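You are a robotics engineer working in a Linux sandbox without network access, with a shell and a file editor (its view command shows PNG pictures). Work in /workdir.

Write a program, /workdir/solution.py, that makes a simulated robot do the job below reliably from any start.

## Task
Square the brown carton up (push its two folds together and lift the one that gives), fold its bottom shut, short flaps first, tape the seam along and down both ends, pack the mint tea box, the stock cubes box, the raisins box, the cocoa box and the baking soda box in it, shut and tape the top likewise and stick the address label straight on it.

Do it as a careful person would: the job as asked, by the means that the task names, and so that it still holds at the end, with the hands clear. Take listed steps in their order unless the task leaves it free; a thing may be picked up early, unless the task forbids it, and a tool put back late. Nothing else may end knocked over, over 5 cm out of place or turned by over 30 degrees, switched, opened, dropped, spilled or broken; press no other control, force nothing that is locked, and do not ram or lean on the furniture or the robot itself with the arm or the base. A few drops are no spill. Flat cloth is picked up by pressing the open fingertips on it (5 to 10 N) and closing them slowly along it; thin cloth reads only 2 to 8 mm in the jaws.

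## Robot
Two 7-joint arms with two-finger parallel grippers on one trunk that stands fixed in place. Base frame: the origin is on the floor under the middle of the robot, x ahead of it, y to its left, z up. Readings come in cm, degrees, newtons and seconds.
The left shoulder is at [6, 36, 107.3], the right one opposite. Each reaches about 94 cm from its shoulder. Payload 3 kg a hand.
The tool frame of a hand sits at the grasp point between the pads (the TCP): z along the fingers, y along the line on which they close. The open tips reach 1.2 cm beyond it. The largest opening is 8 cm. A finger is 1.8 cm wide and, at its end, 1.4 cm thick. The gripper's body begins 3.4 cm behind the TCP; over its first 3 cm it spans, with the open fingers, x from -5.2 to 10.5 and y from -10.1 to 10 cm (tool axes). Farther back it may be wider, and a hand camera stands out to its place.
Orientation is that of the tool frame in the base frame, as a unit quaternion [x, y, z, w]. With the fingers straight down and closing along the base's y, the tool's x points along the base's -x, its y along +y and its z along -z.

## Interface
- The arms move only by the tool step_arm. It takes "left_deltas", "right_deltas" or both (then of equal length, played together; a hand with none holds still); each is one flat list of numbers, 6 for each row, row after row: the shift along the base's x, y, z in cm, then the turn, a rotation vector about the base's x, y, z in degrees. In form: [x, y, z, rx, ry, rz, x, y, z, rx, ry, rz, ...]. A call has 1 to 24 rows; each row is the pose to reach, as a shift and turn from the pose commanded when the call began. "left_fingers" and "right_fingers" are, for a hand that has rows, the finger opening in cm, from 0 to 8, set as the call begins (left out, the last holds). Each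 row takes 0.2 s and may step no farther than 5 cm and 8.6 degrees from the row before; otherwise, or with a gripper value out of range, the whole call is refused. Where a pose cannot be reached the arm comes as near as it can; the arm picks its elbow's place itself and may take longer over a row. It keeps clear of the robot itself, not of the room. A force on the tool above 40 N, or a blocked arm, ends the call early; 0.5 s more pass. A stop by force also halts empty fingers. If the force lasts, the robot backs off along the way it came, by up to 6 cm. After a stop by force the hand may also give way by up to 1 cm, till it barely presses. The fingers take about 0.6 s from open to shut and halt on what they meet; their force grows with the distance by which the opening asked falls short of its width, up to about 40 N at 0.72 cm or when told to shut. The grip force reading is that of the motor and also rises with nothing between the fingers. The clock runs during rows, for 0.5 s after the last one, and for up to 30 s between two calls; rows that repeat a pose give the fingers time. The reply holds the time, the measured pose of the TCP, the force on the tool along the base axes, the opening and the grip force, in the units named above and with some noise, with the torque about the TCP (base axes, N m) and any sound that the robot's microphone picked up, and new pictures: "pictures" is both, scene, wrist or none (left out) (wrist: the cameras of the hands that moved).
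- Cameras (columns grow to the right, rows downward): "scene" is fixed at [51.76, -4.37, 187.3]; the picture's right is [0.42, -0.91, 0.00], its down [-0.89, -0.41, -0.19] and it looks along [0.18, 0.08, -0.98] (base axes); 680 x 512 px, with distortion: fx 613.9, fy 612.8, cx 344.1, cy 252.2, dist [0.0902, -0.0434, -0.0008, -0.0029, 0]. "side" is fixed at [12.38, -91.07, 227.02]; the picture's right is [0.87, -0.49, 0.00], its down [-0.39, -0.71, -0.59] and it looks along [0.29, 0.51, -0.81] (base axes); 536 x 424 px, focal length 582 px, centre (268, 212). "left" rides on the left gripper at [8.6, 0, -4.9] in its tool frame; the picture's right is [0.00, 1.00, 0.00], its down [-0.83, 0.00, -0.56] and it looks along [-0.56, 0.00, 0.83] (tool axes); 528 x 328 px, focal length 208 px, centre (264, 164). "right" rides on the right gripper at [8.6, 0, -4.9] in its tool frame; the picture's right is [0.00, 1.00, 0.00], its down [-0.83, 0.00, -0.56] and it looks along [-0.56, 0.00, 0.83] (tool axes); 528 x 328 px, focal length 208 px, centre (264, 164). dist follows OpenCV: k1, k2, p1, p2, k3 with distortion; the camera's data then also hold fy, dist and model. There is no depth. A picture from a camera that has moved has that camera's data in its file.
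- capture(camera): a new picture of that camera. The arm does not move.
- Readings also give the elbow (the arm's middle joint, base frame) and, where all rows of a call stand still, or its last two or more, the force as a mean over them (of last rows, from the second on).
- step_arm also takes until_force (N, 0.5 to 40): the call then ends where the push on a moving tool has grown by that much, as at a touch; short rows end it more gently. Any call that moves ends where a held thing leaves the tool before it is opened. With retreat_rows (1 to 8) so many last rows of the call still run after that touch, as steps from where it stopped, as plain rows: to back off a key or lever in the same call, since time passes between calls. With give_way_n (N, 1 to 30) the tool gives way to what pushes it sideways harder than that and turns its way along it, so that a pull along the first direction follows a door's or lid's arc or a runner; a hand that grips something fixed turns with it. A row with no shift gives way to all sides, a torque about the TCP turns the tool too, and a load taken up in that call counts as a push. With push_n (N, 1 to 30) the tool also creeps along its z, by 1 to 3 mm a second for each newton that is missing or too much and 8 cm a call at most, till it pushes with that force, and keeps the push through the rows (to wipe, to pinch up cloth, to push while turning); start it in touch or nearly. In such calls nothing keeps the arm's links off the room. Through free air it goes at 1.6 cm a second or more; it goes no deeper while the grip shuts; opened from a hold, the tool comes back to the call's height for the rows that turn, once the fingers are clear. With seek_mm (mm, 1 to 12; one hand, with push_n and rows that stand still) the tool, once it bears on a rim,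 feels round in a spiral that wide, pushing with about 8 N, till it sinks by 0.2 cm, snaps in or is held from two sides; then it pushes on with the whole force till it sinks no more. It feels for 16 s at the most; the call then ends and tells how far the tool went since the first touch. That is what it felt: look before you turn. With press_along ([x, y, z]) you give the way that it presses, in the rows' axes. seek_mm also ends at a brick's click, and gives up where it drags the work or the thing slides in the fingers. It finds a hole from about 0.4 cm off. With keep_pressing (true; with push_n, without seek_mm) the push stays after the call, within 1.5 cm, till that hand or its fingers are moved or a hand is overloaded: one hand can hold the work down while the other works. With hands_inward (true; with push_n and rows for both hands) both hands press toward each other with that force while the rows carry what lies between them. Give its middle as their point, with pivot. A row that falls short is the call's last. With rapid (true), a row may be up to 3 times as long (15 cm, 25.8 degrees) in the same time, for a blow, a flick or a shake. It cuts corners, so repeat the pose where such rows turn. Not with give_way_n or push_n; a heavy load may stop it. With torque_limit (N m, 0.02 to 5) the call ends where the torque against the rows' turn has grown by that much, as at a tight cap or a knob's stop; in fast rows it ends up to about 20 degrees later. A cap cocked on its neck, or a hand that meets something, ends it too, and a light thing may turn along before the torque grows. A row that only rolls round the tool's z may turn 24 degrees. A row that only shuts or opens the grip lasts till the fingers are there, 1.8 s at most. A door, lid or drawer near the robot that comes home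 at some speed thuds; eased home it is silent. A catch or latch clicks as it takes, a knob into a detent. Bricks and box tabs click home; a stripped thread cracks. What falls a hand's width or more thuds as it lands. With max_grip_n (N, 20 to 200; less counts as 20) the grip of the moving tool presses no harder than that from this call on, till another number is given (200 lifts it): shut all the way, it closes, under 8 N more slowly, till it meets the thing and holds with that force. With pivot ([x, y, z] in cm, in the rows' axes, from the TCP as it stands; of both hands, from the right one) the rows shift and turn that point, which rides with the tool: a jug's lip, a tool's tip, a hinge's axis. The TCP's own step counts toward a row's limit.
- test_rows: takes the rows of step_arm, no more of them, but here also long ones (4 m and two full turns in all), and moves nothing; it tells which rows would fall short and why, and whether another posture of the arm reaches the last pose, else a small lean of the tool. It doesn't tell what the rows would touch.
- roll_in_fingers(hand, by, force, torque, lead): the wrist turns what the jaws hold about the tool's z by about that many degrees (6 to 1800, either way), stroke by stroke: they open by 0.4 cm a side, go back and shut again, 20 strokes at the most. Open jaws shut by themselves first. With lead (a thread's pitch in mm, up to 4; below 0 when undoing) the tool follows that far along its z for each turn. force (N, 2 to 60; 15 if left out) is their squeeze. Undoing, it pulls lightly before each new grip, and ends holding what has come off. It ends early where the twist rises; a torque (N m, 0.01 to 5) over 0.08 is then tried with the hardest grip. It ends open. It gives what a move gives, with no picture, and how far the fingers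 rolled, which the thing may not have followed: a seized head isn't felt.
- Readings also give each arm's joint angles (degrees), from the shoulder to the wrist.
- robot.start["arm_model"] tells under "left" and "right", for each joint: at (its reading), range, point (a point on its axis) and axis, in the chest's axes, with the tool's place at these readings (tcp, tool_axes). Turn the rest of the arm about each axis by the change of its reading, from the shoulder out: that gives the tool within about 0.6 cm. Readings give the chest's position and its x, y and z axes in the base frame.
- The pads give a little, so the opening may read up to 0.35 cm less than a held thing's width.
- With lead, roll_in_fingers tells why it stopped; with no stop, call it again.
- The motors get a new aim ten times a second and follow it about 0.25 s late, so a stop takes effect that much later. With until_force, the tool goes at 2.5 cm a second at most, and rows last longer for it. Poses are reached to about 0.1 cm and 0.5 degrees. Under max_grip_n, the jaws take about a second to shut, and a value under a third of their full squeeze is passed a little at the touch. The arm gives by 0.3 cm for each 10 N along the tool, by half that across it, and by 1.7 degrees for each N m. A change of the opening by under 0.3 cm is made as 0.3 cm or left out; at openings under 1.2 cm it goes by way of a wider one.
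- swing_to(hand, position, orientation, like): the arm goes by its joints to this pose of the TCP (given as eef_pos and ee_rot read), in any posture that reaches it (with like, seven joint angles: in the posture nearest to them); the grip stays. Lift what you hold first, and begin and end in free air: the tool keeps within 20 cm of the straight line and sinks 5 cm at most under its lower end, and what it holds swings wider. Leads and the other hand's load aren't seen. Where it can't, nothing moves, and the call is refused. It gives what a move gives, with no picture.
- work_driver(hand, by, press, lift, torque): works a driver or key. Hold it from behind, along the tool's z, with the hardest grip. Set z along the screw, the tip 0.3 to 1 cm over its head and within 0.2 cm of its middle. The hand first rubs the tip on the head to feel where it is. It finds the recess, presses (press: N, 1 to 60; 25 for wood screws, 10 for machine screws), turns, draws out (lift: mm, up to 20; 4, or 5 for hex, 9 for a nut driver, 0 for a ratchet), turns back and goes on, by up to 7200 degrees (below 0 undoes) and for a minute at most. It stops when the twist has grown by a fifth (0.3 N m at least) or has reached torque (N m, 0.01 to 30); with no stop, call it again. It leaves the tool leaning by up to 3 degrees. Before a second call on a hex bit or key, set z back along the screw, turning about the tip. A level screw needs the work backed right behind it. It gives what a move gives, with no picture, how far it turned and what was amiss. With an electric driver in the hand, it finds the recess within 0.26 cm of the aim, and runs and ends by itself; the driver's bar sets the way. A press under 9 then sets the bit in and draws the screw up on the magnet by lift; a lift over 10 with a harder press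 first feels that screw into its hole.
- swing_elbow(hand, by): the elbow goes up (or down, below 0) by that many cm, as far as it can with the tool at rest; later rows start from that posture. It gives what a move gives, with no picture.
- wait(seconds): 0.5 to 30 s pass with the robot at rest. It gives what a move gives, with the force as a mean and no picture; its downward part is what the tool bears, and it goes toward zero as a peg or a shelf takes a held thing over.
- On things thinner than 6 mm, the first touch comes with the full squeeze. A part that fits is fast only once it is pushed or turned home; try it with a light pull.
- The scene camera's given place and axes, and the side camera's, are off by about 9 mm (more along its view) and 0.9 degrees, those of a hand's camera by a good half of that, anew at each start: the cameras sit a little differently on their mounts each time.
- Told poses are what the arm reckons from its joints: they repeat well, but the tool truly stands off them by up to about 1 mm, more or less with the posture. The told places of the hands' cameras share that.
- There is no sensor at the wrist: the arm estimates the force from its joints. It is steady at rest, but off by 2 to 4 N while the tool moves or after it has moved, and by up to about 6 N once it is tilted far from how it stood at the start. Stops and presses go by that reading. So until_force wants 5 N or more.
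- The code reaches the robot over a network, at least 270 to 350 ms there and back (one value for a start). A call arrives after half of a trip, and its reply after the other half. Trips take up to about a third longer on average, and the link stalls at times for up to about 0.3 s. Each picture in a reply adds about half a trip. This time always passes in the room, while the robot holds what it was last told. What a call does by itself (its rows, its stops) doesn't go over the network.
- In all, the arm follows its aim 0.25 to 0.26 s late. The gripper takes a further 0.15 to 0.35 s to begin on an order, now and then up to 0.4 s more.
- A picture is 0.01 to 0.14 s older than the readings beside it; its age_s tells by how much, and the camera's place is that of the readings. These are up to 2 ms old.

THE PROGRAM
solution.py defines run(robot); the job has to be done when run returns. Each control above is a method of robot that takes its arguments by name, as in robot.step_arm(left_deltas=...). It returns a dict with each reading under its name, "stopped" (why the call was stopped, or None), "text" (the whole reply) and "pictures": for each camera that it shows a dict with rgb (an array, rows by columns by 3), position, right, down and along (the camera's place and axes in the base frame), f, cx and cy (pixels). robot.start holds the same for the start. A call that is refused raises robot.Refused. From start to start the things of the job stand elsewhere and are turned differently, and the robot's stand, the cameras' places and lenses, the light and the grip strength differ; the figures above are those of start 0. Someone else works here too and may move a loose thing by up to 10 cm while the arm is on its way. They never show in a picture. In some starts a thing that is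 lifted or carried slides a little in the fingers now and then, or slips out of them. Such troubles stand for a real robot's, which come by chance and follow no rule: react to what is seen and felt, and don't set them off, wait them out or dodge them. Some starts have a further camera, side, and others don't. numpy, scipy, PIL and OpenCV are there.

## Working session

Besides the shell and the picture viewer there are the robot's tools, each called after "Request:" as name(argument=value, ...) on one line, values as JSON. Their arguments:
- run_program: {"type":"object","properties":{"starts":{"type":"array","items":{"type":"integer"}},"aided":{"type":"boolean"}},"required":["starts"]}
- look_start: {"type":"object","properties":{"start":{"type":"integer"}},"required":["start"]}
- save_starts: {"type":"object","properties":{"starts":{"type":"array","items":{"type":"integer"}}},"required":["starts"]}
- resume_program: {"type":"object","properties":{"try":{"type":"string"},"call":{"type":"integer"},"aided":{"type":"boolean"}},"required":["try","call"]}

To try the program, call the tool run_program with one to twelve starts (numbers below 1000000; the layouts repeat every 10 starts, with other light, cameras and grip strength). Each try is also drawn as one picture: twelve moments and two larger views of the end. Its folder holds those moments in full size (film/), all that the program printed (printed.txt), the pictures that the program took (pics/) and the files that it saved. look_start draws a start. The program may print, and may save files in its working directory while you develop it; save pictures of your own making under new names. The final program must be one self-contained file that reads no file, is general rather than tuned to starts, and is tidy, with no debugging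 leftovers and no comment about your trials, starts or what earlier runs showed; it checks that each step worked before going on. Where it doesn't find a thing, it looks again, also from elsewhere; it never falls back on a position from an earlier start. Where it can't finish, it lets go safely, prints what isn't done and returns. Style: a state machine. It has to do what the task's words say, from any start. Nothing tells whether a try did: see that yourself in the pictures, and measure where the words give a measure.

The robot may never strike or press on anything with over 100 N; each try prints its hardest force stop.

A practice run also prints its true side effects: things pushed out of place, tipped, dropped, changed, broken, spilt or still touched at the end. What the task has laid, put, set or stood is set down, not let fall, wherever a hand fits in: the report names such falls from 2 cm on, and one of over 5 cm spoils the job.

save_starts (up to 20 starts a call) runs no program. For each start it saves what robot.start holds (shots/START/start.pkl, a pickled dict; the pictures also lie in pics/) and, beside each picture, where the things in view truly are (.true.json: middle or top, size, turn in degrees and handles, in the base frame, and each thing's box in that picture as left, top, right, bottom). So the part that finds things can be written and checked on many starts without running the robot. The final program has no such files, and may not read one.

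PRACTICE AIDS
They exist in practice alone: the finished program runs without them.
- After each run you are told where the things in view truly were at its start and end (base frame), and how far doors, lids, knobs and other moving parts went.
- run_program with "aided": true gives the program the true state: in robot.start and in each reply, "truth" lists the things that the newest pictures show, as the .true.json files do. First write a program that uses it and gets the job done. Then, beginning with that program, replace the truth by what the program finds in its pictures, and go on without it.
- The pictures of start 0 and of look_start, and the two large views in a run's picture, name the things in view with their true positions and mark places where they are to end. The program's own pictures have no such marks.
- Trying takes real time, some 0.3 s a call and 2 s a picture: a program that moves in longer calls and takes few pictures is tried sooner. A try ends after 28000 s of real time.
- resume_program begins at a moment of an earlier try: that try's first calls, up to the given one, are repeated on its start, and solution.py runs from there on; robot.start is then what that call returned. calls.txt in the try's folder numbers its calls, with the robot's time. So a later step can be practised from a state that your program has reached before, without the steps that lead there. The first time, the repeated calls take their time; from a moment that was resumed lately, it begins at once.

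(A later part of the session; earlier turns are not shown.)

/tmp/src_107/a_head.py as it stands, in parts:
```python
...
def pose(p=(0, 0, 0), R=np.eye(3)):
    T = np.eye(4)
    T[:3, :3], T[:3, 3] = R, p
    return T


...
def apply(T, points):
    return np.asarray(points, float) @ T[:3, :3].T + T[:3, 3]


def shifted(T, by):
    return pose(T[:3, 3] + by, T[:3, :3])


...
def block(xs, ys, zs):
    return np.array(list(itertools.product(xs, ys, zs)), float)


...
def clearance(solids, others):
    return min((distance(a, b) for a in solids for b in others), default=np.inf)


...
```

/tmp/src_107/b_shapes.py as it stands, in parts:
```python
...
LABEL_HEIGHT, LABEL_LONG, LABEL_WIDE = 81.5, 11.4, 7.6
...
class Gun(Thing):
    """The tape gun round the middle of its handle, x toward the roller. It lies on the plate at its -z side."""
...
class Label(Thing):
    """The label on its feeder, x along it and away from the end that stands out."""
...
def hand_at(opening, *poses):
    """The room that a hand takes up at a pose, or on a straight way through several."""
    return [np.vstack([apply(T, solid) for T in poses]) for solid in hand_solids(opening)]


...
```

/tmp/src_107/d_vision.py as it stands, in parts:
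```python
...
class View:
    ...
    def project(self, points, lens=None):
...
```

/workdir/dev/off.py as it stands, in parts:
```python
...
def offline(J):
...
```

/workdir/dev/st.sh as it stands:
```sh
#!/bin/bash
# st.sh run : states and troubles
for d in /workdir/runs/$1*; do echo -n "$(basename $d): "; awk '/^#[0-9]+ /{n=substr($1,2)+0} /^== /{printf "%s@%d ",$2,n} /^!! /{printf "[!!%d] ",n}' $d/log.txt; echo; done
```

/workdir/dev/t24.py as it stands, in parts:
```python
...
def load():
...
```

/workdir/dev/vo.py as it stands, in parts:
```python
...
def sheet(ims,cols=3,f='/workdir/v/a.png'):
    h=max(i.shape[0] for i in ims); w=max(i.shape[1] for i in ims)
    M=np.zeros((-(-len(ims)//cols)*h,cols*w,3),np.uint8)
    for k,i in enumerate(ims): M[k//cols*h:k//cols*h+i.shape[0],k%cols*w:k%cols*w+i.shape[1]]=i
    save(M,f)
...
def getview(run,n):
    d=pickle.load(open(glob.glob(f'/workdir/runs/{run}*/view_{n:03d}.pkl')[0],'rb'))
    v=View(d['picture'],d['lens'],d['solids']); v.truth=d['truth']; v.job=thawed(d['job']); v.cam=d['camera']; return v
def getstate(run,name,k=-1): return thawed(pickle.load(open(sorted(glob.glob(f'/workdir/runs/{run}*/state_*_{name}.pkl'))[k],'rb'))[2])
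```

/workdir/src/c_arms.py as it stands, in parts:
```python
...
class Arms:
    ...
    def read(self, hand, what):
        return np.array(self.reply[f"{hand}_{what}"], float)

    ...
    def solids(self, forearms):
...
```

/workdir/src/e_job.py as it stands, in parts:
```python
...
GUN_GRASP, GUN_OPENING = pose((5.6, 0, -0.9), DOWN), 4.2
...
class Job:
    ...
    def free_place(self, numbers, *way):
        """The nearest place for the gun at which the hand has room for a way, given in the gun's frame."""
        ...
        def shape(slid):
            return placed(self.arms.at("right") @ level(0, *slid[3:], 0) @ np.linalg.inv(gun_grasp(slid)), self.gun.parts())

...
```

```bash
cd /workdir; dev/st.sh 107_start93 | tr '\n' ' '; echo; ls runs/107_start93 | head -80 | tr '\n' ' '; cat dev/off.py; cat dev/vo.py | head -60
```

```text
107_start93: survey@0 make_room@14 make_room@24 slide_flat@24 make_room@34 slide_flat@34 make_room@44 slide_flat@44 square_up@44 stand_up@61 fold_short_flaps@80 fold_long_flaps@90 take_gun@101 start_tape@117 tape_seam@132 end_tape@142 return_gun@153 check_tape@164 turn_over@174 check_turn@188 spread_flaps@196 pack@221 pack@237 pack@254 [!!262] recover@262 find_box@266 pack@272 [!!281] recover@281 find_box@283 pack@289 pack@306 [!!314] recover@314 find_box@316 find_box@331 pack@338 [!!346] recover@346 find_box@348 pack@354 [!!354] recover@354 find_box@355 pack@361 [!!361] recover@361 find_box@362 pack@368 [!!368] recover@368 find_box@370 pack@376 [!!376] recover@376 find_box@377 pack@383 [!!383]  
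calls.txt film film.png log.txt pics printed.txt solution.py state_000_survey.pkl state_014_make_room.pkl state_024_make_room.pkl state_024_slide_flat.pkl state_034_make_room.pkl state_034_slide_flat.pkl state_044_make_room.pkl state_044_slide_flat.pkl state_044_square_up.pkl state_061_stand_up.pkl state_080_fold_short_flaps.pkl state_090_fold_long_flaps.pkl state_101_take_gun.pkl state_117_start_tape.pkl state_132_tape_seam.pkl state_142_end_tape.pkl state_153_return_gun.pkl state_164_check_tape.pkl state_174_turn_over.pkl state_188_check_turn.pkl state_196_spread_flaps.pkl state_221_pack.pkl state_237_pack.pkl state_254_pack.pkl state_262_recover.pkl state_266_find_box.pkl state_272_pack.pkl state_281_recover.pkl state_283_find_box.pkl state_289_pack.pkl state_306_pack.pkl state_314_recover.pkl state_316_find_box.pkl state_331_find_box.pkl state_338_pack.pkl state_346_recover.pkl state_348_find_box.pkl state_354_pack.pkl state_354_recover.pkl state_355_find_box.pkl state_361_pack.pkl state_361_recover.pkl state_362_find_box.pkl state_368_pack.pkl state_368_recover.pkl state_370_find_box.pkl state_376_pack.pkl state_376_recover.pkl state_377_find_box.pkl state_383_pack.pkl view_002.pkl view_004.pkl view_005.pkl view_007.pkl view_008.pkl view_010.pkl view_011.pkl view_013.pkl view_014.pkl view_016.pkl view_026.pkl view_032.pkl view_033.pkl view_034.pkl view_036.pkl view_042.pkl view_043.pkl view_044.pkl view_046.pkl view_059.pkl view_060.pkl view_061.pkl view_068.pkl # offline job from a saved state: job=offline(run,name,k)
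exec(open('/workdir/dev/vo.py').read())
class Stop(Exception): pass
def offline(J):
    class R: start=pickle.load(open('/workdir/shots/0/start.pkl','rb'))
    f=Job(R); J.arms=f.arms; J.held={}
    def say(name,stop=False):
        def g(*a,**k):
            print(' ',name,*[({h:np.reshape(T,(-1,4,4))[-1,:3,2:].T.round(1).tolist() for h,T in x.items()} if isinstance(x,dict) else (x[:3,2:].T.round(1).tolist() if isinstance(x,np.ndarray) and x.shape==(4,4) else x if isinstance(x,str) else '')) for x in a])
            if stop: raise Stop
        return g
    J.park=lambda *a:None; J.travel=say('travel'); J.drag=say('drag'); J.grip_gun=say('grip'); J.set_down=say('set_down')
    J.arms.move=say('move'); J.let_go=J.arms.shift=lambda *a,**k:None
    return J
import pickle,glob,json,sys,time
from PIL import Image
for f in sorted(glob.glob('/workdir/src/[a-e]_*.py')): exec(compile(open(f).read(),f,'exec'))
np.set_printoptions(precision=2, suppress=True, linewidth=200)
def save(im,f='/workdir/v/a.png'): Image.fromarray(np.clip(np.asarray(im),0,255).astype(np.uint8)).save(f)
def tool(r,h): return pose(r[h+'_eef_pos'],Rotation.from_quat(r[h+'_ee_rot']).as_matrix())
def solids(r): return [apply(tool(r,h),s) for h in ('left','right') for s in hand_solids(r[h+'_opening'])]
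def views_of(run,lens,pat='*'):
    out=[]
    for f in sorted(glob.glob(f'/workdir/runs/{run}/snap_{pat}.pkl')):
        s=pickle.load(open(f,'rb')); cam=list(s['pictures'])[0]
        if cam=='side': continue
        v=View(s['pictures'][cam],lens[cam],solids(s['reading'])); v.cam=cam; v.truth={t['name']:t for t in s.get('truth',[])}; out.append(v)
    return out
def draw(v,shape,k=1.5,reach=4,crop=False):
    im=cv2.resize(np.clip(v.rgb*(0.6+0.4*v.open_pixels()[...,None]),0,255).astype(np.uint8),None,fx=k,fy=k,interpolation=cv2.INTER_CUBIC)
    pts,edge,clear=v.edges(shape,reach)
    at=v.project(along_edges(np.vstack([c for c,_ in shape]),pts))
    for a,e,c in zip(at,edge,clear):
        d=np.linalg.norm(a-e)
        cv2.circle(im,tuple(int(x*16) for x in a*k-0.5),20,(0,255,0) if c and d<1.5 else (255,0,0),-1,cv2.LINE_AA,4)
        if c and d>0.7: cv2.line(im,tuple(int(x*16) for x in a*k-0.5),tuple(int(x*16) for x in (a+(e-a)*4)*k-0.5),(0,255,255),1,cv2.LINE_AA,4)
    if crop and len(at):
        lo=np.maximum(at.min(0)*k-25,0).astype(int); hi=(at.max(0)*k+25).astype(int); im=im[lo[1]:hi[1],lo[0]:hi[0]]
    return im
def sheet(ims,cols=3,f='/workdir/v/a.png'):
    h=max(i.shape[0] for i in ims); w=max(i.shape[1] for i in ims)
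    M=np.zeros((-(-len(ims)//cols)*h,cols*w,3),np.uint8)
    for k,i in enumerate(ims): M[k//cols*h:k//cols*h+i.shape[0],k%cols*w:k%cols*w+i.shape[1]]=i
    save(M,f)
def newlens(): return {c:np.zeros(7) for c in ('scene','left','right')}
def thawed(o):
    if isinstance(o, tuple) and len(o) == 3 and isinstance(o[0], str) and o[0] == "obj":
        t = object.__new__(globals()[o[1]]); t.__dict__.update({k: thawed(v) for k, v in o[2].items()}); return t
    if isinstance(o, list): return [thawed(v) for v in o]
    if isinstance(o, dict): return {k: thawed(v) for k, v in o.items()}
    return o
def getview(run,n):
    d=pickle.load(open(glob.glob(f'/workdir/runs/{run}*/view_{n:03d}.pkl')[0],'rb'))
    v=View(d['picture'],d['lens'],d['solids']); v.truth=d['truth']; v.job=thawed(d['job']); v.cam=d['camera']; return v
def getstate(run,name,k=-1): return thawed(pickle.load(open(sorted(glob.glob(f'/workdir/runs/{run}*/state_*_{name}.pkl'))[k],'rb'))[2])
```

```bash
cd /workdir/dev; cat > t70.py <<'EOF'
exec(open('/workdir/dev/off.py').read())
J=offline(getstate('107_start91','take_gun',1))
print('gun',J.gun.numbers,'label',J.label.numbers,'home',J.gun_home)
for n in (152,153,154):
    try:
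        v=getview('107_start91',n); print(n,v.job.gun.numbers,[(t['name'],t.get('middle') or t.get('top'),t.get('turn')) for t in v.truth or []])
    except Exception as e: print(n,e)
g=Gun([62.2,-24,0])
T=g.pose()@GUN_GRASP
print(T[:3,3])
for s in hand_at(GUN_OPENING,T): print(round(clearance([s],J.label.solids()),2), s.min(0), s.max(0))
print(J.label.solids()[0])
EOF
python3 t70.py; cat ../runs/107_start91/printed.txt | tail -5; ls ../runs/107_start91/pics | tail -60 | tr '\n' ' '; python3 - <<'EOF'
import json,glob
for f in glob.glob('/workdir/shots/1/pics/*scene*.true.json')+glob.glob('/workdir/shots/1/*scene*.true.json'):
    for t in json.load(open(f)): 
        if isinstance(t,dict) and ('label' in t['name'] or 'feeder' in t['name'] or 'gun' in t['name']): print(t)
EOF
```

```text
gun [ 62.12 -23.66  -2.97] label [ 73.74 -33.4   -6.03] home [ 61.2  -17.86  -7.37]
152 list index out of range
153 [ 62.12 -23.66  -2.97] []
154 list index out of range
[ 67.8 -24.   76. ]
1.99 [ 66.7  -28.8   74.75] [ 68.9 -26.1  79.4]
5.63 [ 66.7  -21.9   74.75] [ 68.9 -19.2  79.4]
0.26 [ 64.8 -34.2  79.4] [ 70.8 -13.8  87. ]
1.39 [ 70.4 -25.7  80.5] [ 73.  -22.3  84.3]
11.29 [ 57.1 -25.5  80.8] [ 59.9 -22.5  84.2]
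6.49 [ 62.8 -29.   88. ] [ 72.8 -19.  102. ]
[[ 69.83 -39.02  74.  ]
 [ 69.83 -39.02  81.5 ]
 [ 71.09 -27.09  74.  ]
 [ 71.09 -27.09  81.5 ]
 [ 81.56 -40.26  74.  ]
 [ 81.56 -40.26  81.5 ]
 [ 82.82 -28.32  74.  ]
 [ 82.82 -28.32  81.5 ]]
take_gun: the fingers do not get round the tape gun
take_gun: the fingers do not get round the tape gun
take_gun: the fingers do not get round the tape gun
take_gun: the fingers do not get round the tape gun
Not done: tape its bottom; pack the boxes; fold its top shut; tape its top; stick the label on
209_right.json 209_right.png 214_right.json 214_right.png 219_left.json 219_left.png 220_right.json 220_right.png 221_scene.json 221_scene.png 223_scene.json 223_scene.png 225_right.json 225_right.png 227_right.json 227_right.png 231_right.json 231_right.png 236_left.json 236_left.png 237_right.json 237_right.png 238_scene.json 238_scene.png 240_scene.json 240_scene.png 242_right.json 242_right.png 244_right.json 244_right.png 249_right.json 249_right.png 254_left.json 254_left.png 255_right.json 255_right.png 256_scene.json 256_scene.png 258_scene.json 258_scene.png 260_right.json 260_right.png 262_right.json 262_right.png 265_right.json 265_right.png 271_left.json 271_left.png 272_right.json 272_right.png 273_scene.json 273_scene.png 275_scene.json 275_scene.png 277_right.json 277_right.png 279_right.json 279_right.png 283_right.json 283_right.png 
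```

```bash
cd /workdir/dev; cat > t71.py <<'EOF'
exec(open('/workdir/dev/off.py').read())
ims=[]
for n in (147,149,153):
    v=getview('107_start91',n); J=v.job
    k=2
    im=cv2.resize(np.clip(v.rgb,0,255).astype(np.uint8),None,fx=k,fy=k,interpolation=cv2.INTER_CUBIC)
    c=J.label.solids()[0]
    p=v.project(c)*k
    for i in range(8):
        for j in range(i):
            if bin(i^j).count('1')==1: cv2.line(im,tuple(map(int,p[i])),tuple(map(int,p[j])),(255,0,0),1,cv2.LINE_AA)
    c=J.label.shape()[0][0]; p=v.project(c)*k
    for i,j in ((0,1),(1,3),(3,2),(2,0)): cv2.line(im,tuple(map(int,p[i])),tuple(map(int,p[j])),(0,255,0),1,cv2.LINE_AA)
    ims.append(im)
sheet(ims,2)
EOF
ls ../runs/107_start91/view_1[45]*; python3 t71.py
```

```text
../runs/107_start91/view_141.pkl
../runs/107_start91/view_142.pkl
../runs/107_start91/view_143.pkl
../runs/107_start91/view_145.pkl
../runs/107_start91/view_147.pkl
../runs/107_start91/view_149.pkl
../runs/107_start91/view_153.pkl
../runs/107_start91/view_158.pkl
../runs/107_start91/view_159.pkl
```

View /workdir/v/a.png

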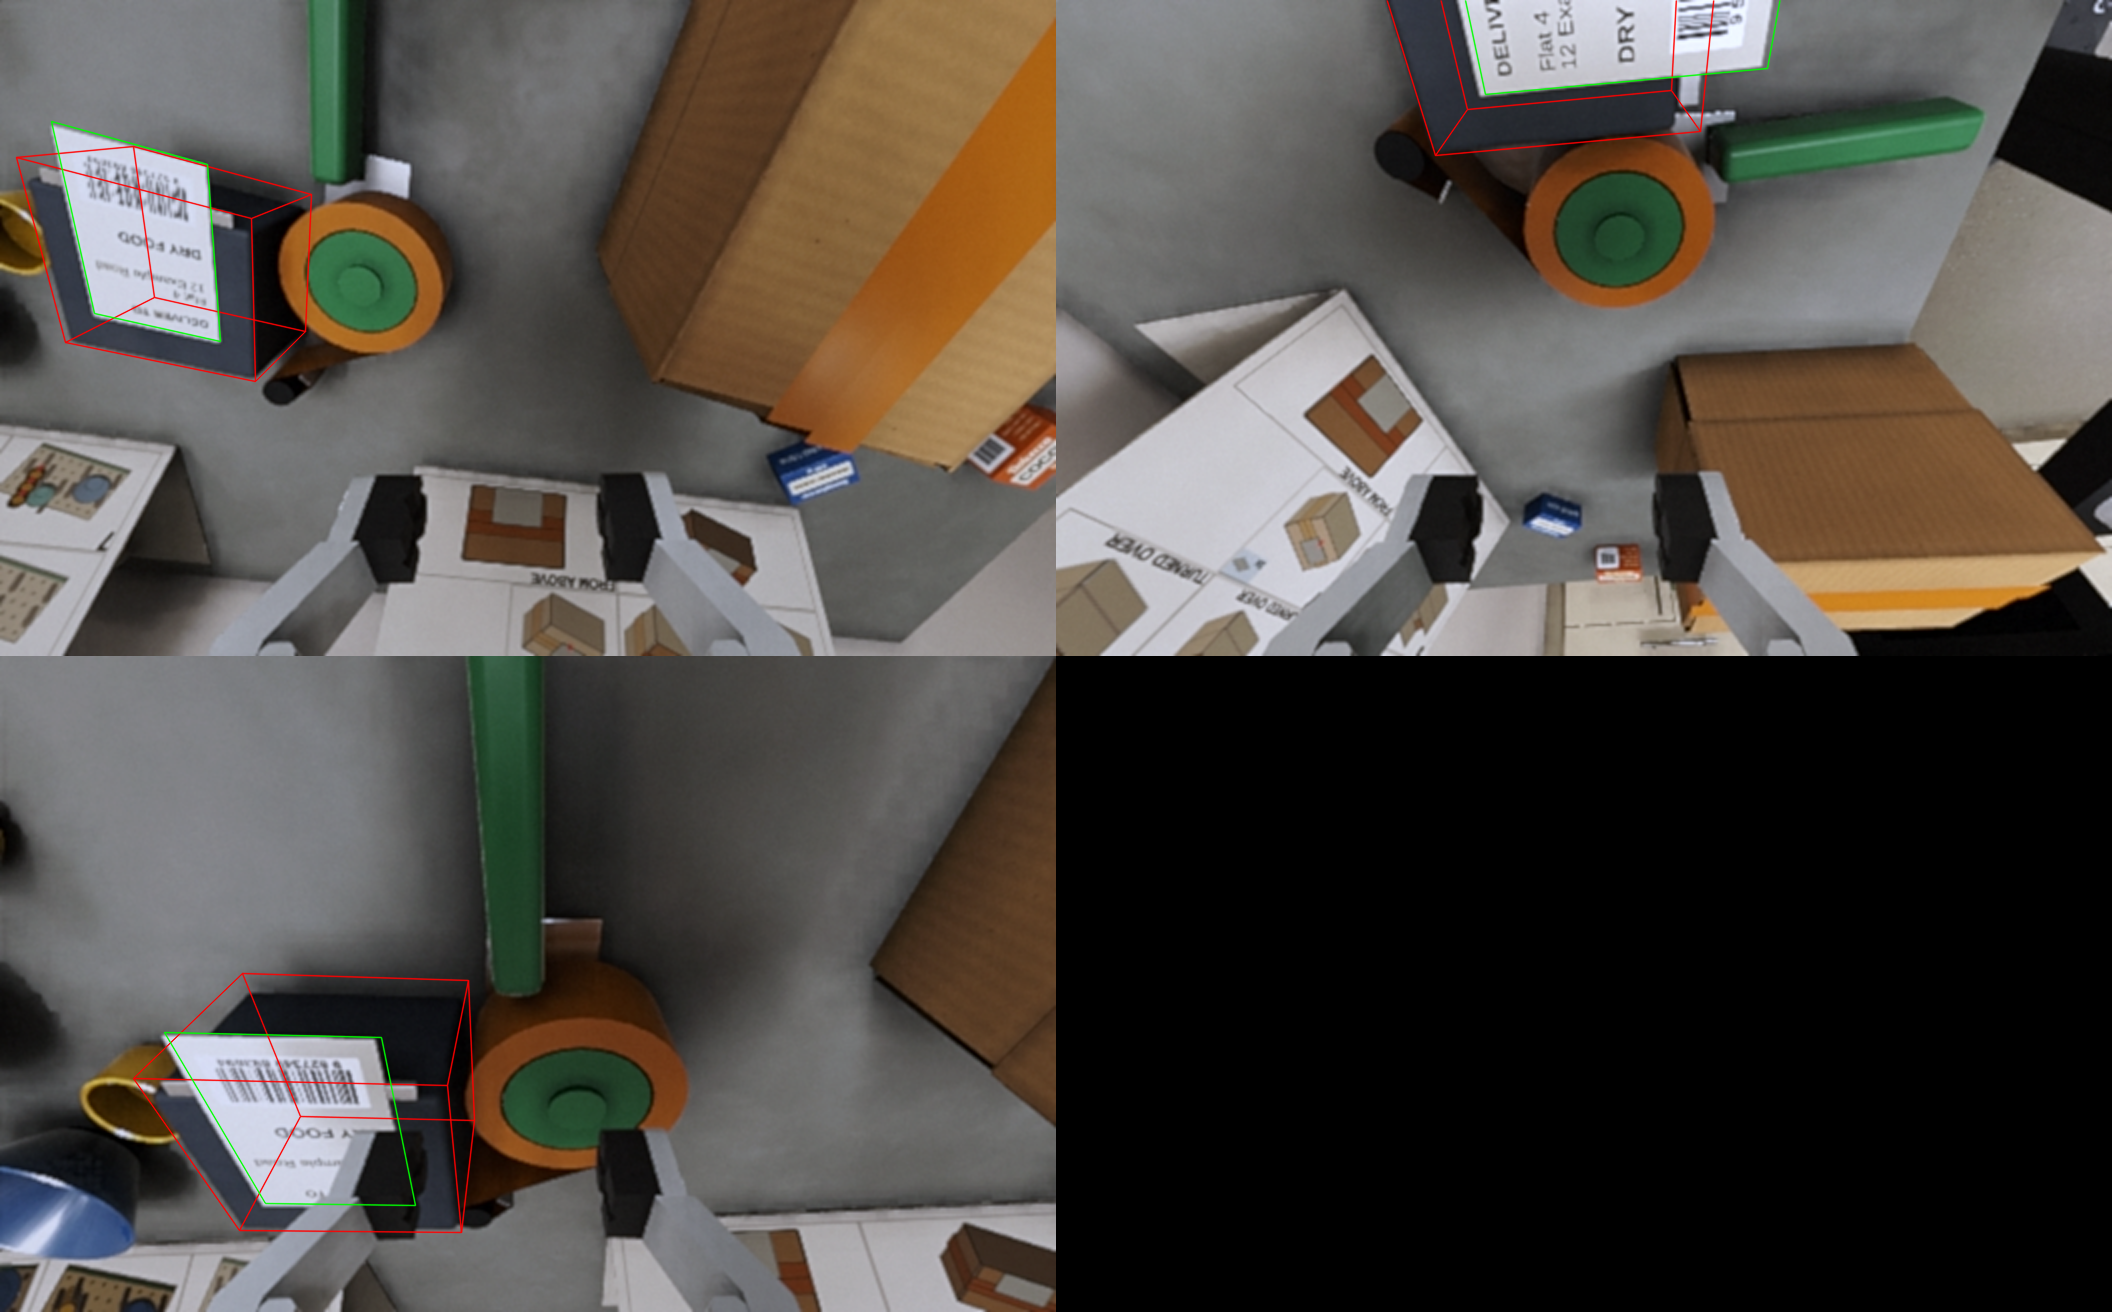

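```bash
cd /workdir/dev; cat > t72.py <<'EOF'
exec(open('/workdir/dev/off.py').read())
old=Label.solids
def new(self,numbers=None): return old(self,numbers)+[apply(self.pose(numbers), block((-LABEL_LONG/2-0.2,0),(-4.3,4.3),(-0.5,0)))]
for s in range(90,100):
    J=offline(getstate(f'107_start{s}','start_tape',0))
    Label.solids=old; a=J.free_place(J.gun_home)-J.gun_home
    T=Gun(J.gun_home+a).pose()@GUN_GRASP
    Label.solids=new; b=J.free_place(J.gun_home)-J.gun_home
    print(s,J.gun_home,J.label.numbers,a,b,round(clearance(hand_at(4.2,T,shifted(T,Z*8)),J.label.solids()[1:]),2))
J=offline(getstate('107_start91','take_gun',1))
print(J.free_place(J.gun.numbers)-J.gun.numbers)
T=J.gun.pose()@GUN_GRASP;print(clearance(hand_at(4.2,T,shifted(T,Z*8)),J.label.solids()[:1]))
J=offline(getstate('107_start93','pack',-2))
print(J.carton.numbers,[(b.name,b.numbers) for b in J.boxes],J.stacks,J.edge,J.left_limit,J.spot)
ims=[]
for f in sorted(glob.glob('/workdir/runs/107_start93/view_3[45]*')):
    n=int(f[-7:-4]); v=getview('107_start93',n); print(n,v.cam)
    if 348<=n<=354: ims.append(np.clip(v.rgb,0,255).astype(np.uint8))
sheet(ims,2)
EOF
python3 t72.py
```

```text
90 [ 71.04 -23.45  -3.17] [ 62.24 -39.23 -10.34] [0. 0. 0.] [0. 0. 0.] 10.71
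91 [ 61.2  -17.86  -7.37] [ 73.74 -33.4   -6.03] [0. 0. 0.] [0. 0. 0.] 0.55
92 [ 68.77 -34.68  -1.97] [ 65.02 -48.72  -0.04] [0. 3. 0.] [0. 3. 0.] 7.09
93 [ 63.63 -16.25   0.35] [ 61.26 -27.74  -0.4 ] [4. 0. 0.] [4. 0. 0.] 5.8
94 [ 63.71 -21.08   0.42] [ 61.47 -32.58  -0.05] [4. 0. 0.] [4. 0. 0.] 5.77
95 [ 63.7  -26.2    0.63] [ 61.68 -37.79   0.1 ] [4. 0. 0.] [4. 0. 0.] 5.81
96 [ 59.79 -25.31  -0.6 ] [ 63.13 -38.91   5.96] [0. 4. 0.] [0. 4. 0.] 3.1
97 [ 69.24 -24.38  -2.1 ] [ 66.31 -38.88  -9.43] [0. 2. 0.] [0. 2. 0.] 5.48
98 [ 67.81 -22.76  -1.8 ] [ 66.75 -38.72 -16.32] [0. 0. 0.] [0. 0. 0.] 3.21
99 [ 63.73 -31.17  -0.06] [ 61.08 -42.52  -0.7 ] [4. 0. 0.] [4. 0. 0.] 5.75
[-2.  3.  0.]
0.854905412036294
[ 58.96  -1.19  -8.74  92.19 -47.97 -19.36 -54.01 -17.87] [('cocoa', array([  60.53,   14.14, -146.55])), ('baking soda', array([83.96, 48.23, 21.24]))] {1: [np.float64(4.0)], -1: [np.float64(2.6), np.float64(3.2)]} 50.75 50.14643718012179 [ 60.25   5.89 -12.  ]
340 left
345 scene
350 scene
352 left
354 left
357 scene
359 left
```

View /workdir/v/a.png

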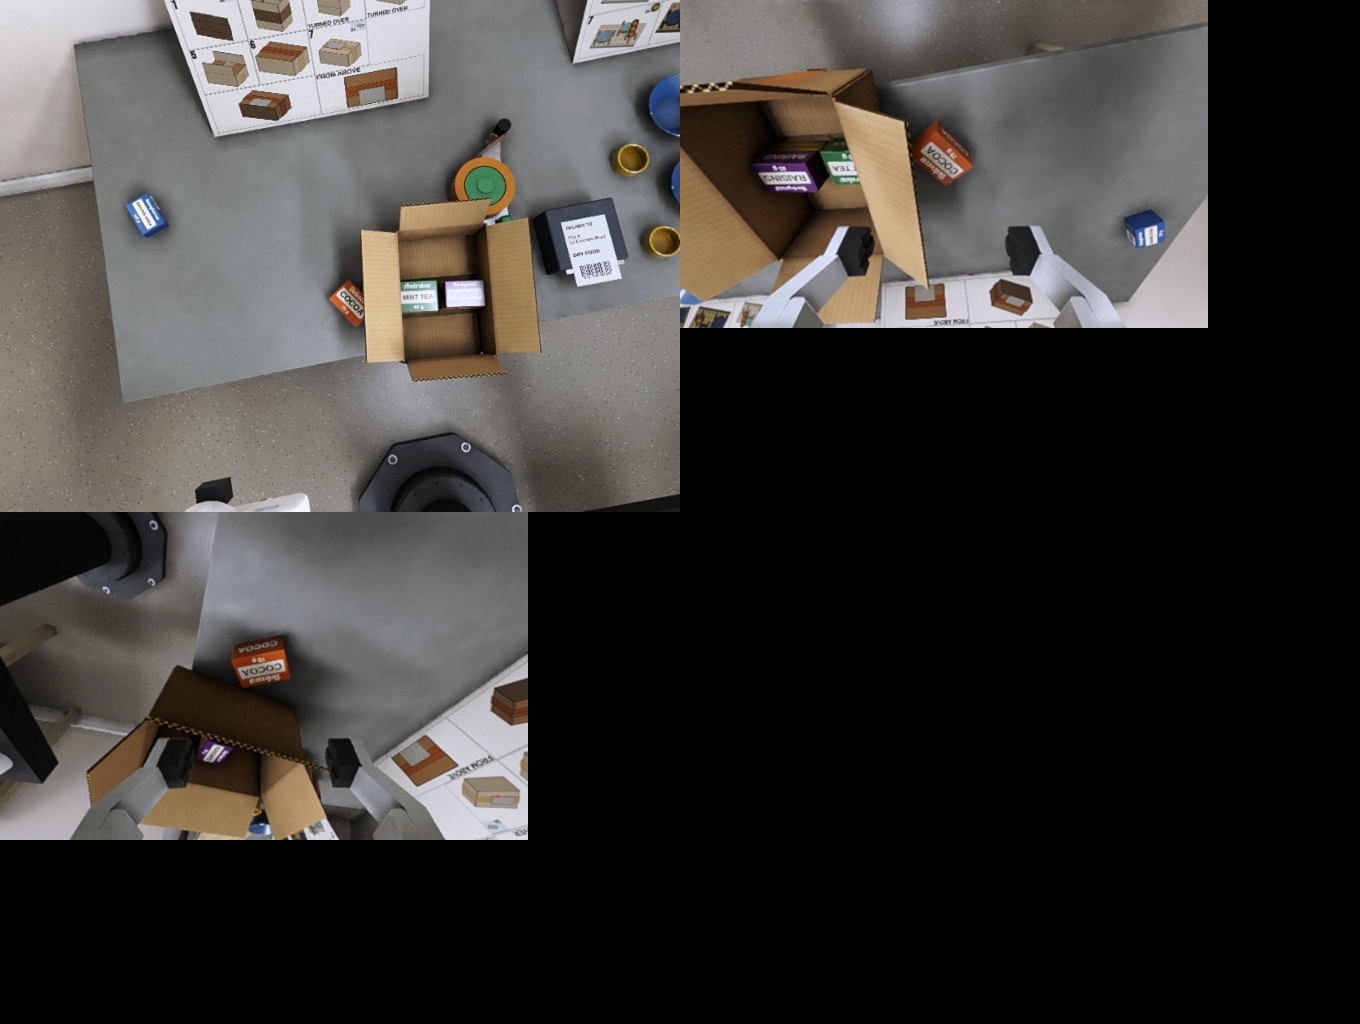

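```bash
cd /workdir; dev/st.sh 107_start96 | tr '\n' ' ' | cut -c1-1500; echo; cat dev/t64.py; grep -n "!!" runs/107_start96/log.txt | head; sed -n 1,276p src/d_vision.py | sed -n 150,276p
```

```text
107_start96: survey@0 make_room@14 make_room@24 slide_flat@24 make_room@34 slide_flat@34 square_up@34 stand_up@51 fold_short_flaps@70 fold_long_flaps@80 take_gun@91 start_tape@107 [!!119] recover@119 find_gun@130 take_gun@136 start_tape@152 [!!162] recover@162 find_gun@173 take_gun@179 start_tape@187 [!!199] recover@199 find_gun@210 take_gun@216 start_tape@224 tape_seam@239 end_tape@249 return_gun@260 check_tape@271 turn_over@282 check_turn@296 spread_flaps@304 pack@323 pack@345 pack@363 pack@381 pack@404 fold_short_flaps@426 fold_long_flaps@436 take_gun@448 start_tape@464 [!!474] recover@474 find_gun@484 take_gun@490 start_tape@498 tape_seam@513 end_tape@523 return_gun@534 check_tape@545 take_label@555 lay_label@568 press_label@578  

exec(open('/workdir/dev/t62.py').read().split("if __name__")[0])
for run,seq in data:
    seen=np.zeros(5); o=[]; bad=False
    for d in seq:
        v,shape=setup(d); support=v.shows(shape(seen)); k=0
        for guess in itertools.product((0, 3, 6), (0, 2.5), (0, -15, 15, 35), (0,), (0, 5, -5)):
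            if support < 0.7:
                k+=1; fitted = fit(shape, guess, [2, 1, 8, 0.3, 3], [v], reaches=(20, 14, 14, 9, 9, 6, 4, 3, 3))
                seen, support = max((seen, support), fitted, key=lambda pair: pair[1])
        r=roller(seen); o.append('=' if k==0 else f"{d['n']}:{k}x {r[0]:.1f},{r[2]:.1f} {support:.2f}"); bad|=k>1 or np.linalg.norm(r)>0.65
    if run[-2:]=='86' or any('x' in x and np.hypot(*map(float,x.split()[1].split(',')))>0.5 for x in o): print(run,' | '.join(o))
348:!! the gun has slid in the fingers
525:!! the gun has slid in the fingers
768:!! the gun has slid in the fingers
1265:!! the gun has slid in the fingers
    count, spread = len(guess), np.concatenate([spread] + [LENS_SPREADS[camera] for camera in lenses or {}])
    lenses = list((lenses or {}).values())
    expected = np.concatenate([guess, *lenses]).astype(float)
    state = expected.copy()
    slots = [next((count + 7 * k for k, lens in enumerate(lenses) if lens is view.lens), None) for view in views]

    def misses(numbers, seen):
        corners = np.vstack(solids_of(shape(numbers[:count])))
        return np.concatenate([
            ((view.project(along_edges(corners, points[clear]), slot and numbers[slot:slot + 7]) - edge[clear])
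             * points[clear, 3:5]).sum(axis=1) for view, slot, (points, edge, clear) in zip(views, slots, seen)])

    for reach in reaches:
        seen = [view.edges(shape(state[:count]), reach) for view in views]
        miss = misses(state, seen)
        if len(miss) < 12:
            return np.array(guess, float), 0.0
        slopes = np.column_stack([(misses(state + 1e-3 * step, seen) - miss) / 1e-3 for step in np.diag(spread)])
        step = np.zeros(len(state))
        for scale in np.linspace(reach / 2, reach / 5, 4):
            weights = 0.3 / (1 + ((miss + slopes @ step) / scale) ** 2) ** 2
            step = -np.linalg.solve(slopes.T @ (slopes * weights[:, None]) + np.eye(len(state)),
                                    slopes.T @ (weights * miss) + (state - expected) / spread)
        state += step * spread
        for k, lens in enumerate(lenses):
            lens[:] = state[count + 7 * k:count + 7 * k + 7]
    middle = np.vstack(solids_of(shape(state[:count]))).mean(axis=0)
    allowed = np.repeat([max(1.5, 0.25 * view.focal[0] / np.linalg.norm(view.local(middle))) for view in views],
                        [clear.sum() for _, _, clear in seen])
    return state[:count], np.sum(np.abs(miss + slopes @ step) < allowed) / sum(len(points) for points, _, _ in seen)


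def search(view, shape, guess, radius, turns, keep=5):
    """The likeliest places for shape(x, y, yaw, ...) within radius of the guess, turned from it by one of turns."""
    cell, around = 0.5, np.array(guess[:2])
    corners = np.vstack(solids_of(shape(guess)))
    height = corners[:, 2].mean()
    eye = apply(view.told, view.lens[:3])
    half, shifts = int((np.abs(corners[:, :2] - around).max() * 1.5 + 3) / cell), int(radius / cell)
    ticks = np.arange(-half - shifts, half + shifts + 1) * cell
    grid = np.stack(np.broadcast_arrays(around[0] + ticks, around[1] + ticks[:, None], height), axis=-1)
    pixels = view.project(grid)
    seen = sample(view.open_pixels(), pixels) * (view.local(grid)[..., 2] > 1)
    maps = {tint: ((sample(view.tint(tint), pixels) - 0.15) * seen).astype(np.float32) for _, tint in shape(guess)}
    scores = []
    for by in turns:
        masks = {tint: np.zeros((2 * half + 1,) * 2, np.float32) for tint in maps}
        for part, tint in shape([*around, guess[2] + by, *guess[3:]]):
            cast = eye + (part - eye) * (eye[2] - height) / np.maximum(eye[2] - part[:, 2:], 3)
            cv2.fillConvexPoly(masks[tint], cv2.convexHull(np.round((cast[:, :2] - around) / cell + half).astype(np.int32)), 1)
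        whole = np.max(list(masks.values()), axis=0)
        rings = {tint: cv2.dilate(mask, np.ones((7, 7))) * (1 - whole) for tint, mask in masks.items()}
        patterns = {tint: mask / max(mask.sum(), 1) - rings[tint] / max(rings[tint].sum(), 1) for tint, mask in masks.items()}
        scores.append(sum(cv2.matchTemplate(maps[tint], patterns[tint], cv2.TM_CCORR) for tint in maps) / len(maps))
    scores, places = np.array(scores), []
    for _ in range(keep):
        k, row, column = np.unravel_index(np.argmax(scores), scores.shape)
        if scores[k, row, column] > 0.08:
            places.append((np.array([*(around + (np.array([column, row]) - shifts) * cell), guess[2] + turns[k], *guess[3:]]),
                           scores[k, row, column]))
        scores[:, max(row - 8, 0):row + 9, max(column - 8, 0):column + 9] = 0
    return places


def centre_on_fingers(views):
    """Sets a hand camera's sideways error by the middle between its open fingers' black pads."""
    view, pads = views[0], apply(np.linalg.inv(CAMERA), [0.5, 0, 0.3])
    column, row = view.project(apply(view.told, pads))
    light = np.max([cv2.GaussianBlur(other.light, (0, 0), 1) for other in views], axis=0)
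    light = cv2.morphologyEx(light, cv2.MORPH_CLOSE, np.ones((11, 11)))
    darkest, middle = light[int(row) - 25:int(row) + 25].min(axis=0), int(column)
    limit = (darkest.min() + np.median(darkest[middle - 50:middle + 50])) / 2
    inner = [middle + 0.5 + side * (50 + np.argmax(darkest[middle + 50 * side::side] < limit)) for side in (-1, 1)]
    if 5.5 < (inner[1] - inner[0]) * pads[2] / view.focal[0] < 9:
        view.lens[0] += (column - np.mean(inner)) * view.local(apply(view.told, pads))[2] / view.focal[0]


def locate(thing, views, radius, taken):
    """Finds the thing where it was thought to be or else within radius of there, but not in the room that is taken."""
    numbers, support = fit(thing.shape, thing.numbers, thing.spread, views)
    guesses = thing.guesses()
    for view in views:
        if support > SURE and len(guesses) == 1:
            break
        places = [found for guess in guesses for found in search(view, thing.shape, guess, radius, thing.turns)]
        for place, _ in sorted(places, key=lambda found: -found[1])[:12]:
            if clearance([np.array([[*place[:2], TABLE + 0.5]])], taken) > 0.1:
                found = fit(thing.shape, place, thing.spread, views)
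                numbers, support = max((numbers, support), found, key=lambda fitted: fitted[1])
    if support > LIKELY:
        thing.numbers = numbers
    return support > LIKELY


def bare_places(carton, views):
    """How many places along the seam and down the ends are seen without tape, which is redder than the card beside it."""
    places = [((x, 0, TOP), Z) for x in range(-10, 11, 2)]
    places += [((end * END, 0, TOP - depth), end * X) for end in (-1, 1) for depth in (1.5, 3.7)]
    bare = 0
    for point, normal in places:
        across, contrasts = apply(carton.pose(), point + np.outer((-1, 0, 1, -5, -4, 4, 5), Y)), []
        for view in views:
            pixels, facing = view.project(across), unit(view.told[:3, 3] - across[1]) @ carton.pose()[:3, :3] @ normal
            if facing > 0.3 and sample(view.open_pixels(), pixels).min() > 0.5:
                red, _, blue = np.log(sample(view.rgb, pixels) + 8).T
                contrasts.append(np.median((red - blue)[:3]) - np.median((red - blue)[3:]))
        bare += max(contrasts, default=1) < 0.18
    return bare


def whiteness(label, view):
    """How white the place is where the label lay."""
    return np.median(sample(view.tint("white"), view.project(apply(label.pose(), block(range(0, 5), range(-3, 4), [0])))))


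def front_edge(view, things):
    """The x of the table's front edge: the line across which the colour changes most."""
    xs = np.arange(42, 64, 0.25)
    pixels = view.project(np.stack(np.broadcast_arrays(xs, np.arange(-50, 40.0)[:, None], TABLE), axis=-1))
    covered = view.paint([solid for thing in things for solid in thing.solids()])
    bare = view.open_pixels() * (1 - cv2.dilate(covered, np.ones((7, 7))))
    colours, seen = np.log(sample(view.rgb, pixels) + 10), sample(bare, pixels) > 0.5
    changes, usable = colours[:, 4:] - colours[:, :-4], seen[:, 4:] & seen[:, :-4]
    strength = [np.median(np.linalg.norm(cv2.blur(changes[usable[:, k], k], (1, 5)), axis=1)) if usable[:, k].sum() > 10 else 0
                for k in range(len(xs) - 4)]
    return xs[2 + int(np.argmax(strength))]
```

```bash
cd /workdir; sed -n 325,349p runs/107_start96/log.txt | cut -c1-230; sed -n 515,526p runs/107_start96/log.txt | cut -c1-230; cd dev; cat > t73.py <<'EOF'
exec(open('/workdir/dev/off.py').read())
ims=[]
for n in (106,116,119,162,199,474):
    fs=[int(f[-7:-4]) for f in sorted(glob.glob('/workdir/runs/107_start96/view_*'))]
    m=max(f for f in fs if f<=n); v=getview('107_start96',m); print(m,v.cam,v.job.seen)
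    ims.append(np.clip(v.rgb,0,255).astype(np.uint8))
sheet(ims,3)
EOF
python3 t73.py
```

```text
    fit ? 1 views [6 0 0 0 5] -> [6. 0. 0. 0. 5.] 0.00
    fit ? 1 views [ 6  0  0  0 -5] -> [ 6.  0.  0.  0. -5.] 0.00
    fit ? 1 views [  6   0 -15   0   0] -> [  6.   0. -15.   0.   0.] 0.00
    fit ? 1 views [  6   0 -15   0   5] -> [  6.   0. -15.   0.   5.] 0.00
    fit ? 1 views [  6   0 -15   0  -5] -> [  6.   0. -15.   0.  -5.] 0.00
    fit ? 1 views [ 6  0 15  0  0] -> [ 6.  0. 15.  0.  0.] 0.00
    fit ? 1 views [ 6  0 15  0  5] -> [ 5.  -0.  14.7  0.   5. ] 0.33
    fit ? 1 views [ 6  0 15  0 -5] -> [ 6.  0. 15.  0. -5.] 0.00
    fit ? 1 views [ 6  0 35  0  0] -> [ 4.9 -0.6 34.1  0.4  3.2] 0.47
    fit ? 1 views [ 6  0 35  0  5] -> [ 4.9 -0.6 33.   0.1  5.8] 0.48
    fit ? 1 views [ 6  0 35  0 -5] -> [ 6.  0. 35.  0. -5.] 0.00
    fit ? 1 views [6.  2.5 0.  0.  0. ] -> [ 4.9  1.9 -0.9  0.4  2.5] 0.43
    fit ? 1 views [6.  2.5 0.  0.  5. ] -> [ 4.8  1.9 -2.2  0.1  5.3] 0.42
    fit ? 1 views [ 6.   2.5  0.   0.  -5. ] -> [ 6.   2.5  0.   0.  -5. ] 0.00
    fit ? 1 views [  6.    2.5 -15.    0.    0. ] -> [  5.2   2.  -14.8   0.3  -0.4] 0.19
    fit ? 1 views [  6.    2.5 -15.    0.    5. ] -> [  5.7   3.2 -21.1   0.1   5.2] 0.26
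    fit ? 1 views [  6.    2.5 -15.    0.   -5. ] -> [  5.6   1.8 -11.8   0.2  -8.8] 0.23
    fit ? 1 views [ 6.   2.5 15.   0.   0. ] -> [ 6.   2.5 15.   0.   0. ] 0.00
    fit ? 1 views [ 6.   2.5 15.   0.   5. ] -> [4.7 1.1 9.4 0.2 5.3] 0.40
    fit ? 1 views [ 6.   2.5 15.   0.  -5. ] -> [ 6.   2.5 15.   0.  -5. ] 0.00
    fit ? 1 views [ 6.   2.5 35.   0.   0. ] -> [ 6.   2.5 35.   0.   0. ] 0.00
    fit ? 1 views [ 6.   2.5 35.   0.   5. ] -> [ 4.7  1.2 31.4  0.5  6.8] 0.32
    fit ? 1 views [ 6.   2.5 35.   0.  -5. ] -> [ 6.   2.5 35.   0.  -5. ] 0.00
!! the gun has slid in the fingers
   carton [64.  -1.1 -8.4 87.1 52.3 97.9 53.  94.5] {} cpu 6.8
    fit ? 1 views [ 6.   2.5  0.   0.  -5. ] -> [ 6.   2.5  0.   0.  -5. ] 0.00
    fit ? 1 views [  6.    2.5 -15.    0.    0. ] -> [  2.7   1.5 -13.3   0.4  -2.1] 0.36
    fit ? 1 views [  6.    2.5 -15.    0.    5. ] -> [  5.1   2.9 -21.1   0.    4.2] 0.26
    fit ? 1 views [  6.    2.5 -15.    0.   -5. ] -> [  6.    2.5 -15.    0.   -5. ] 0.00
    fit ? 1 views [ 6.   2.5 15.   0.   0. ] -> [ 6.   2.5 15.   0.   0. ] 0.00
    fit ? 1 views [ 6.   2.5 15.   0.   5. ] -> [ 4.9  1.6 12.5  0.3  6.2] 0.29
    fit ? 1 views [ 6.   2.5 15.   0.  -5. ] -> [ 6.   2.5 15.   0.  -5. ] 0.00
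    fit ? 1 views [ 6.   2.5 35.   0.   0. ] -> [ 6.   2.5 35.   0.   0. ] 0.00
    fit ? 1 views [ 6.   2.5 35.   0.   5. ] -> [ 5.8  1.3 30.   0.4  7.4] 0.30
    fit ? 1 views [ 6.   2.5 35.   0.  -5. ] -> [ 6.   2.5 35.   0.  -5. ] 0.00
!! the gun has slid in the fingers
   carton [63.9 -1.4 -9.6 88.5 57.  96.5 54.9 87.7] {} cpu 4.1
106 right [0. 0. 0. 0. 0.]
116 scene [0. 0. 0. 0. 0.]
119 right [ 1.49 -0.31  8.28  0.29 -0.72]
162 right [0. 0. 0. 0. 0.]
199 right [ 0.59 -0.89 12.25  0.17 -0.  ]
474 right [0. 0. 0. 0. 0.]
```

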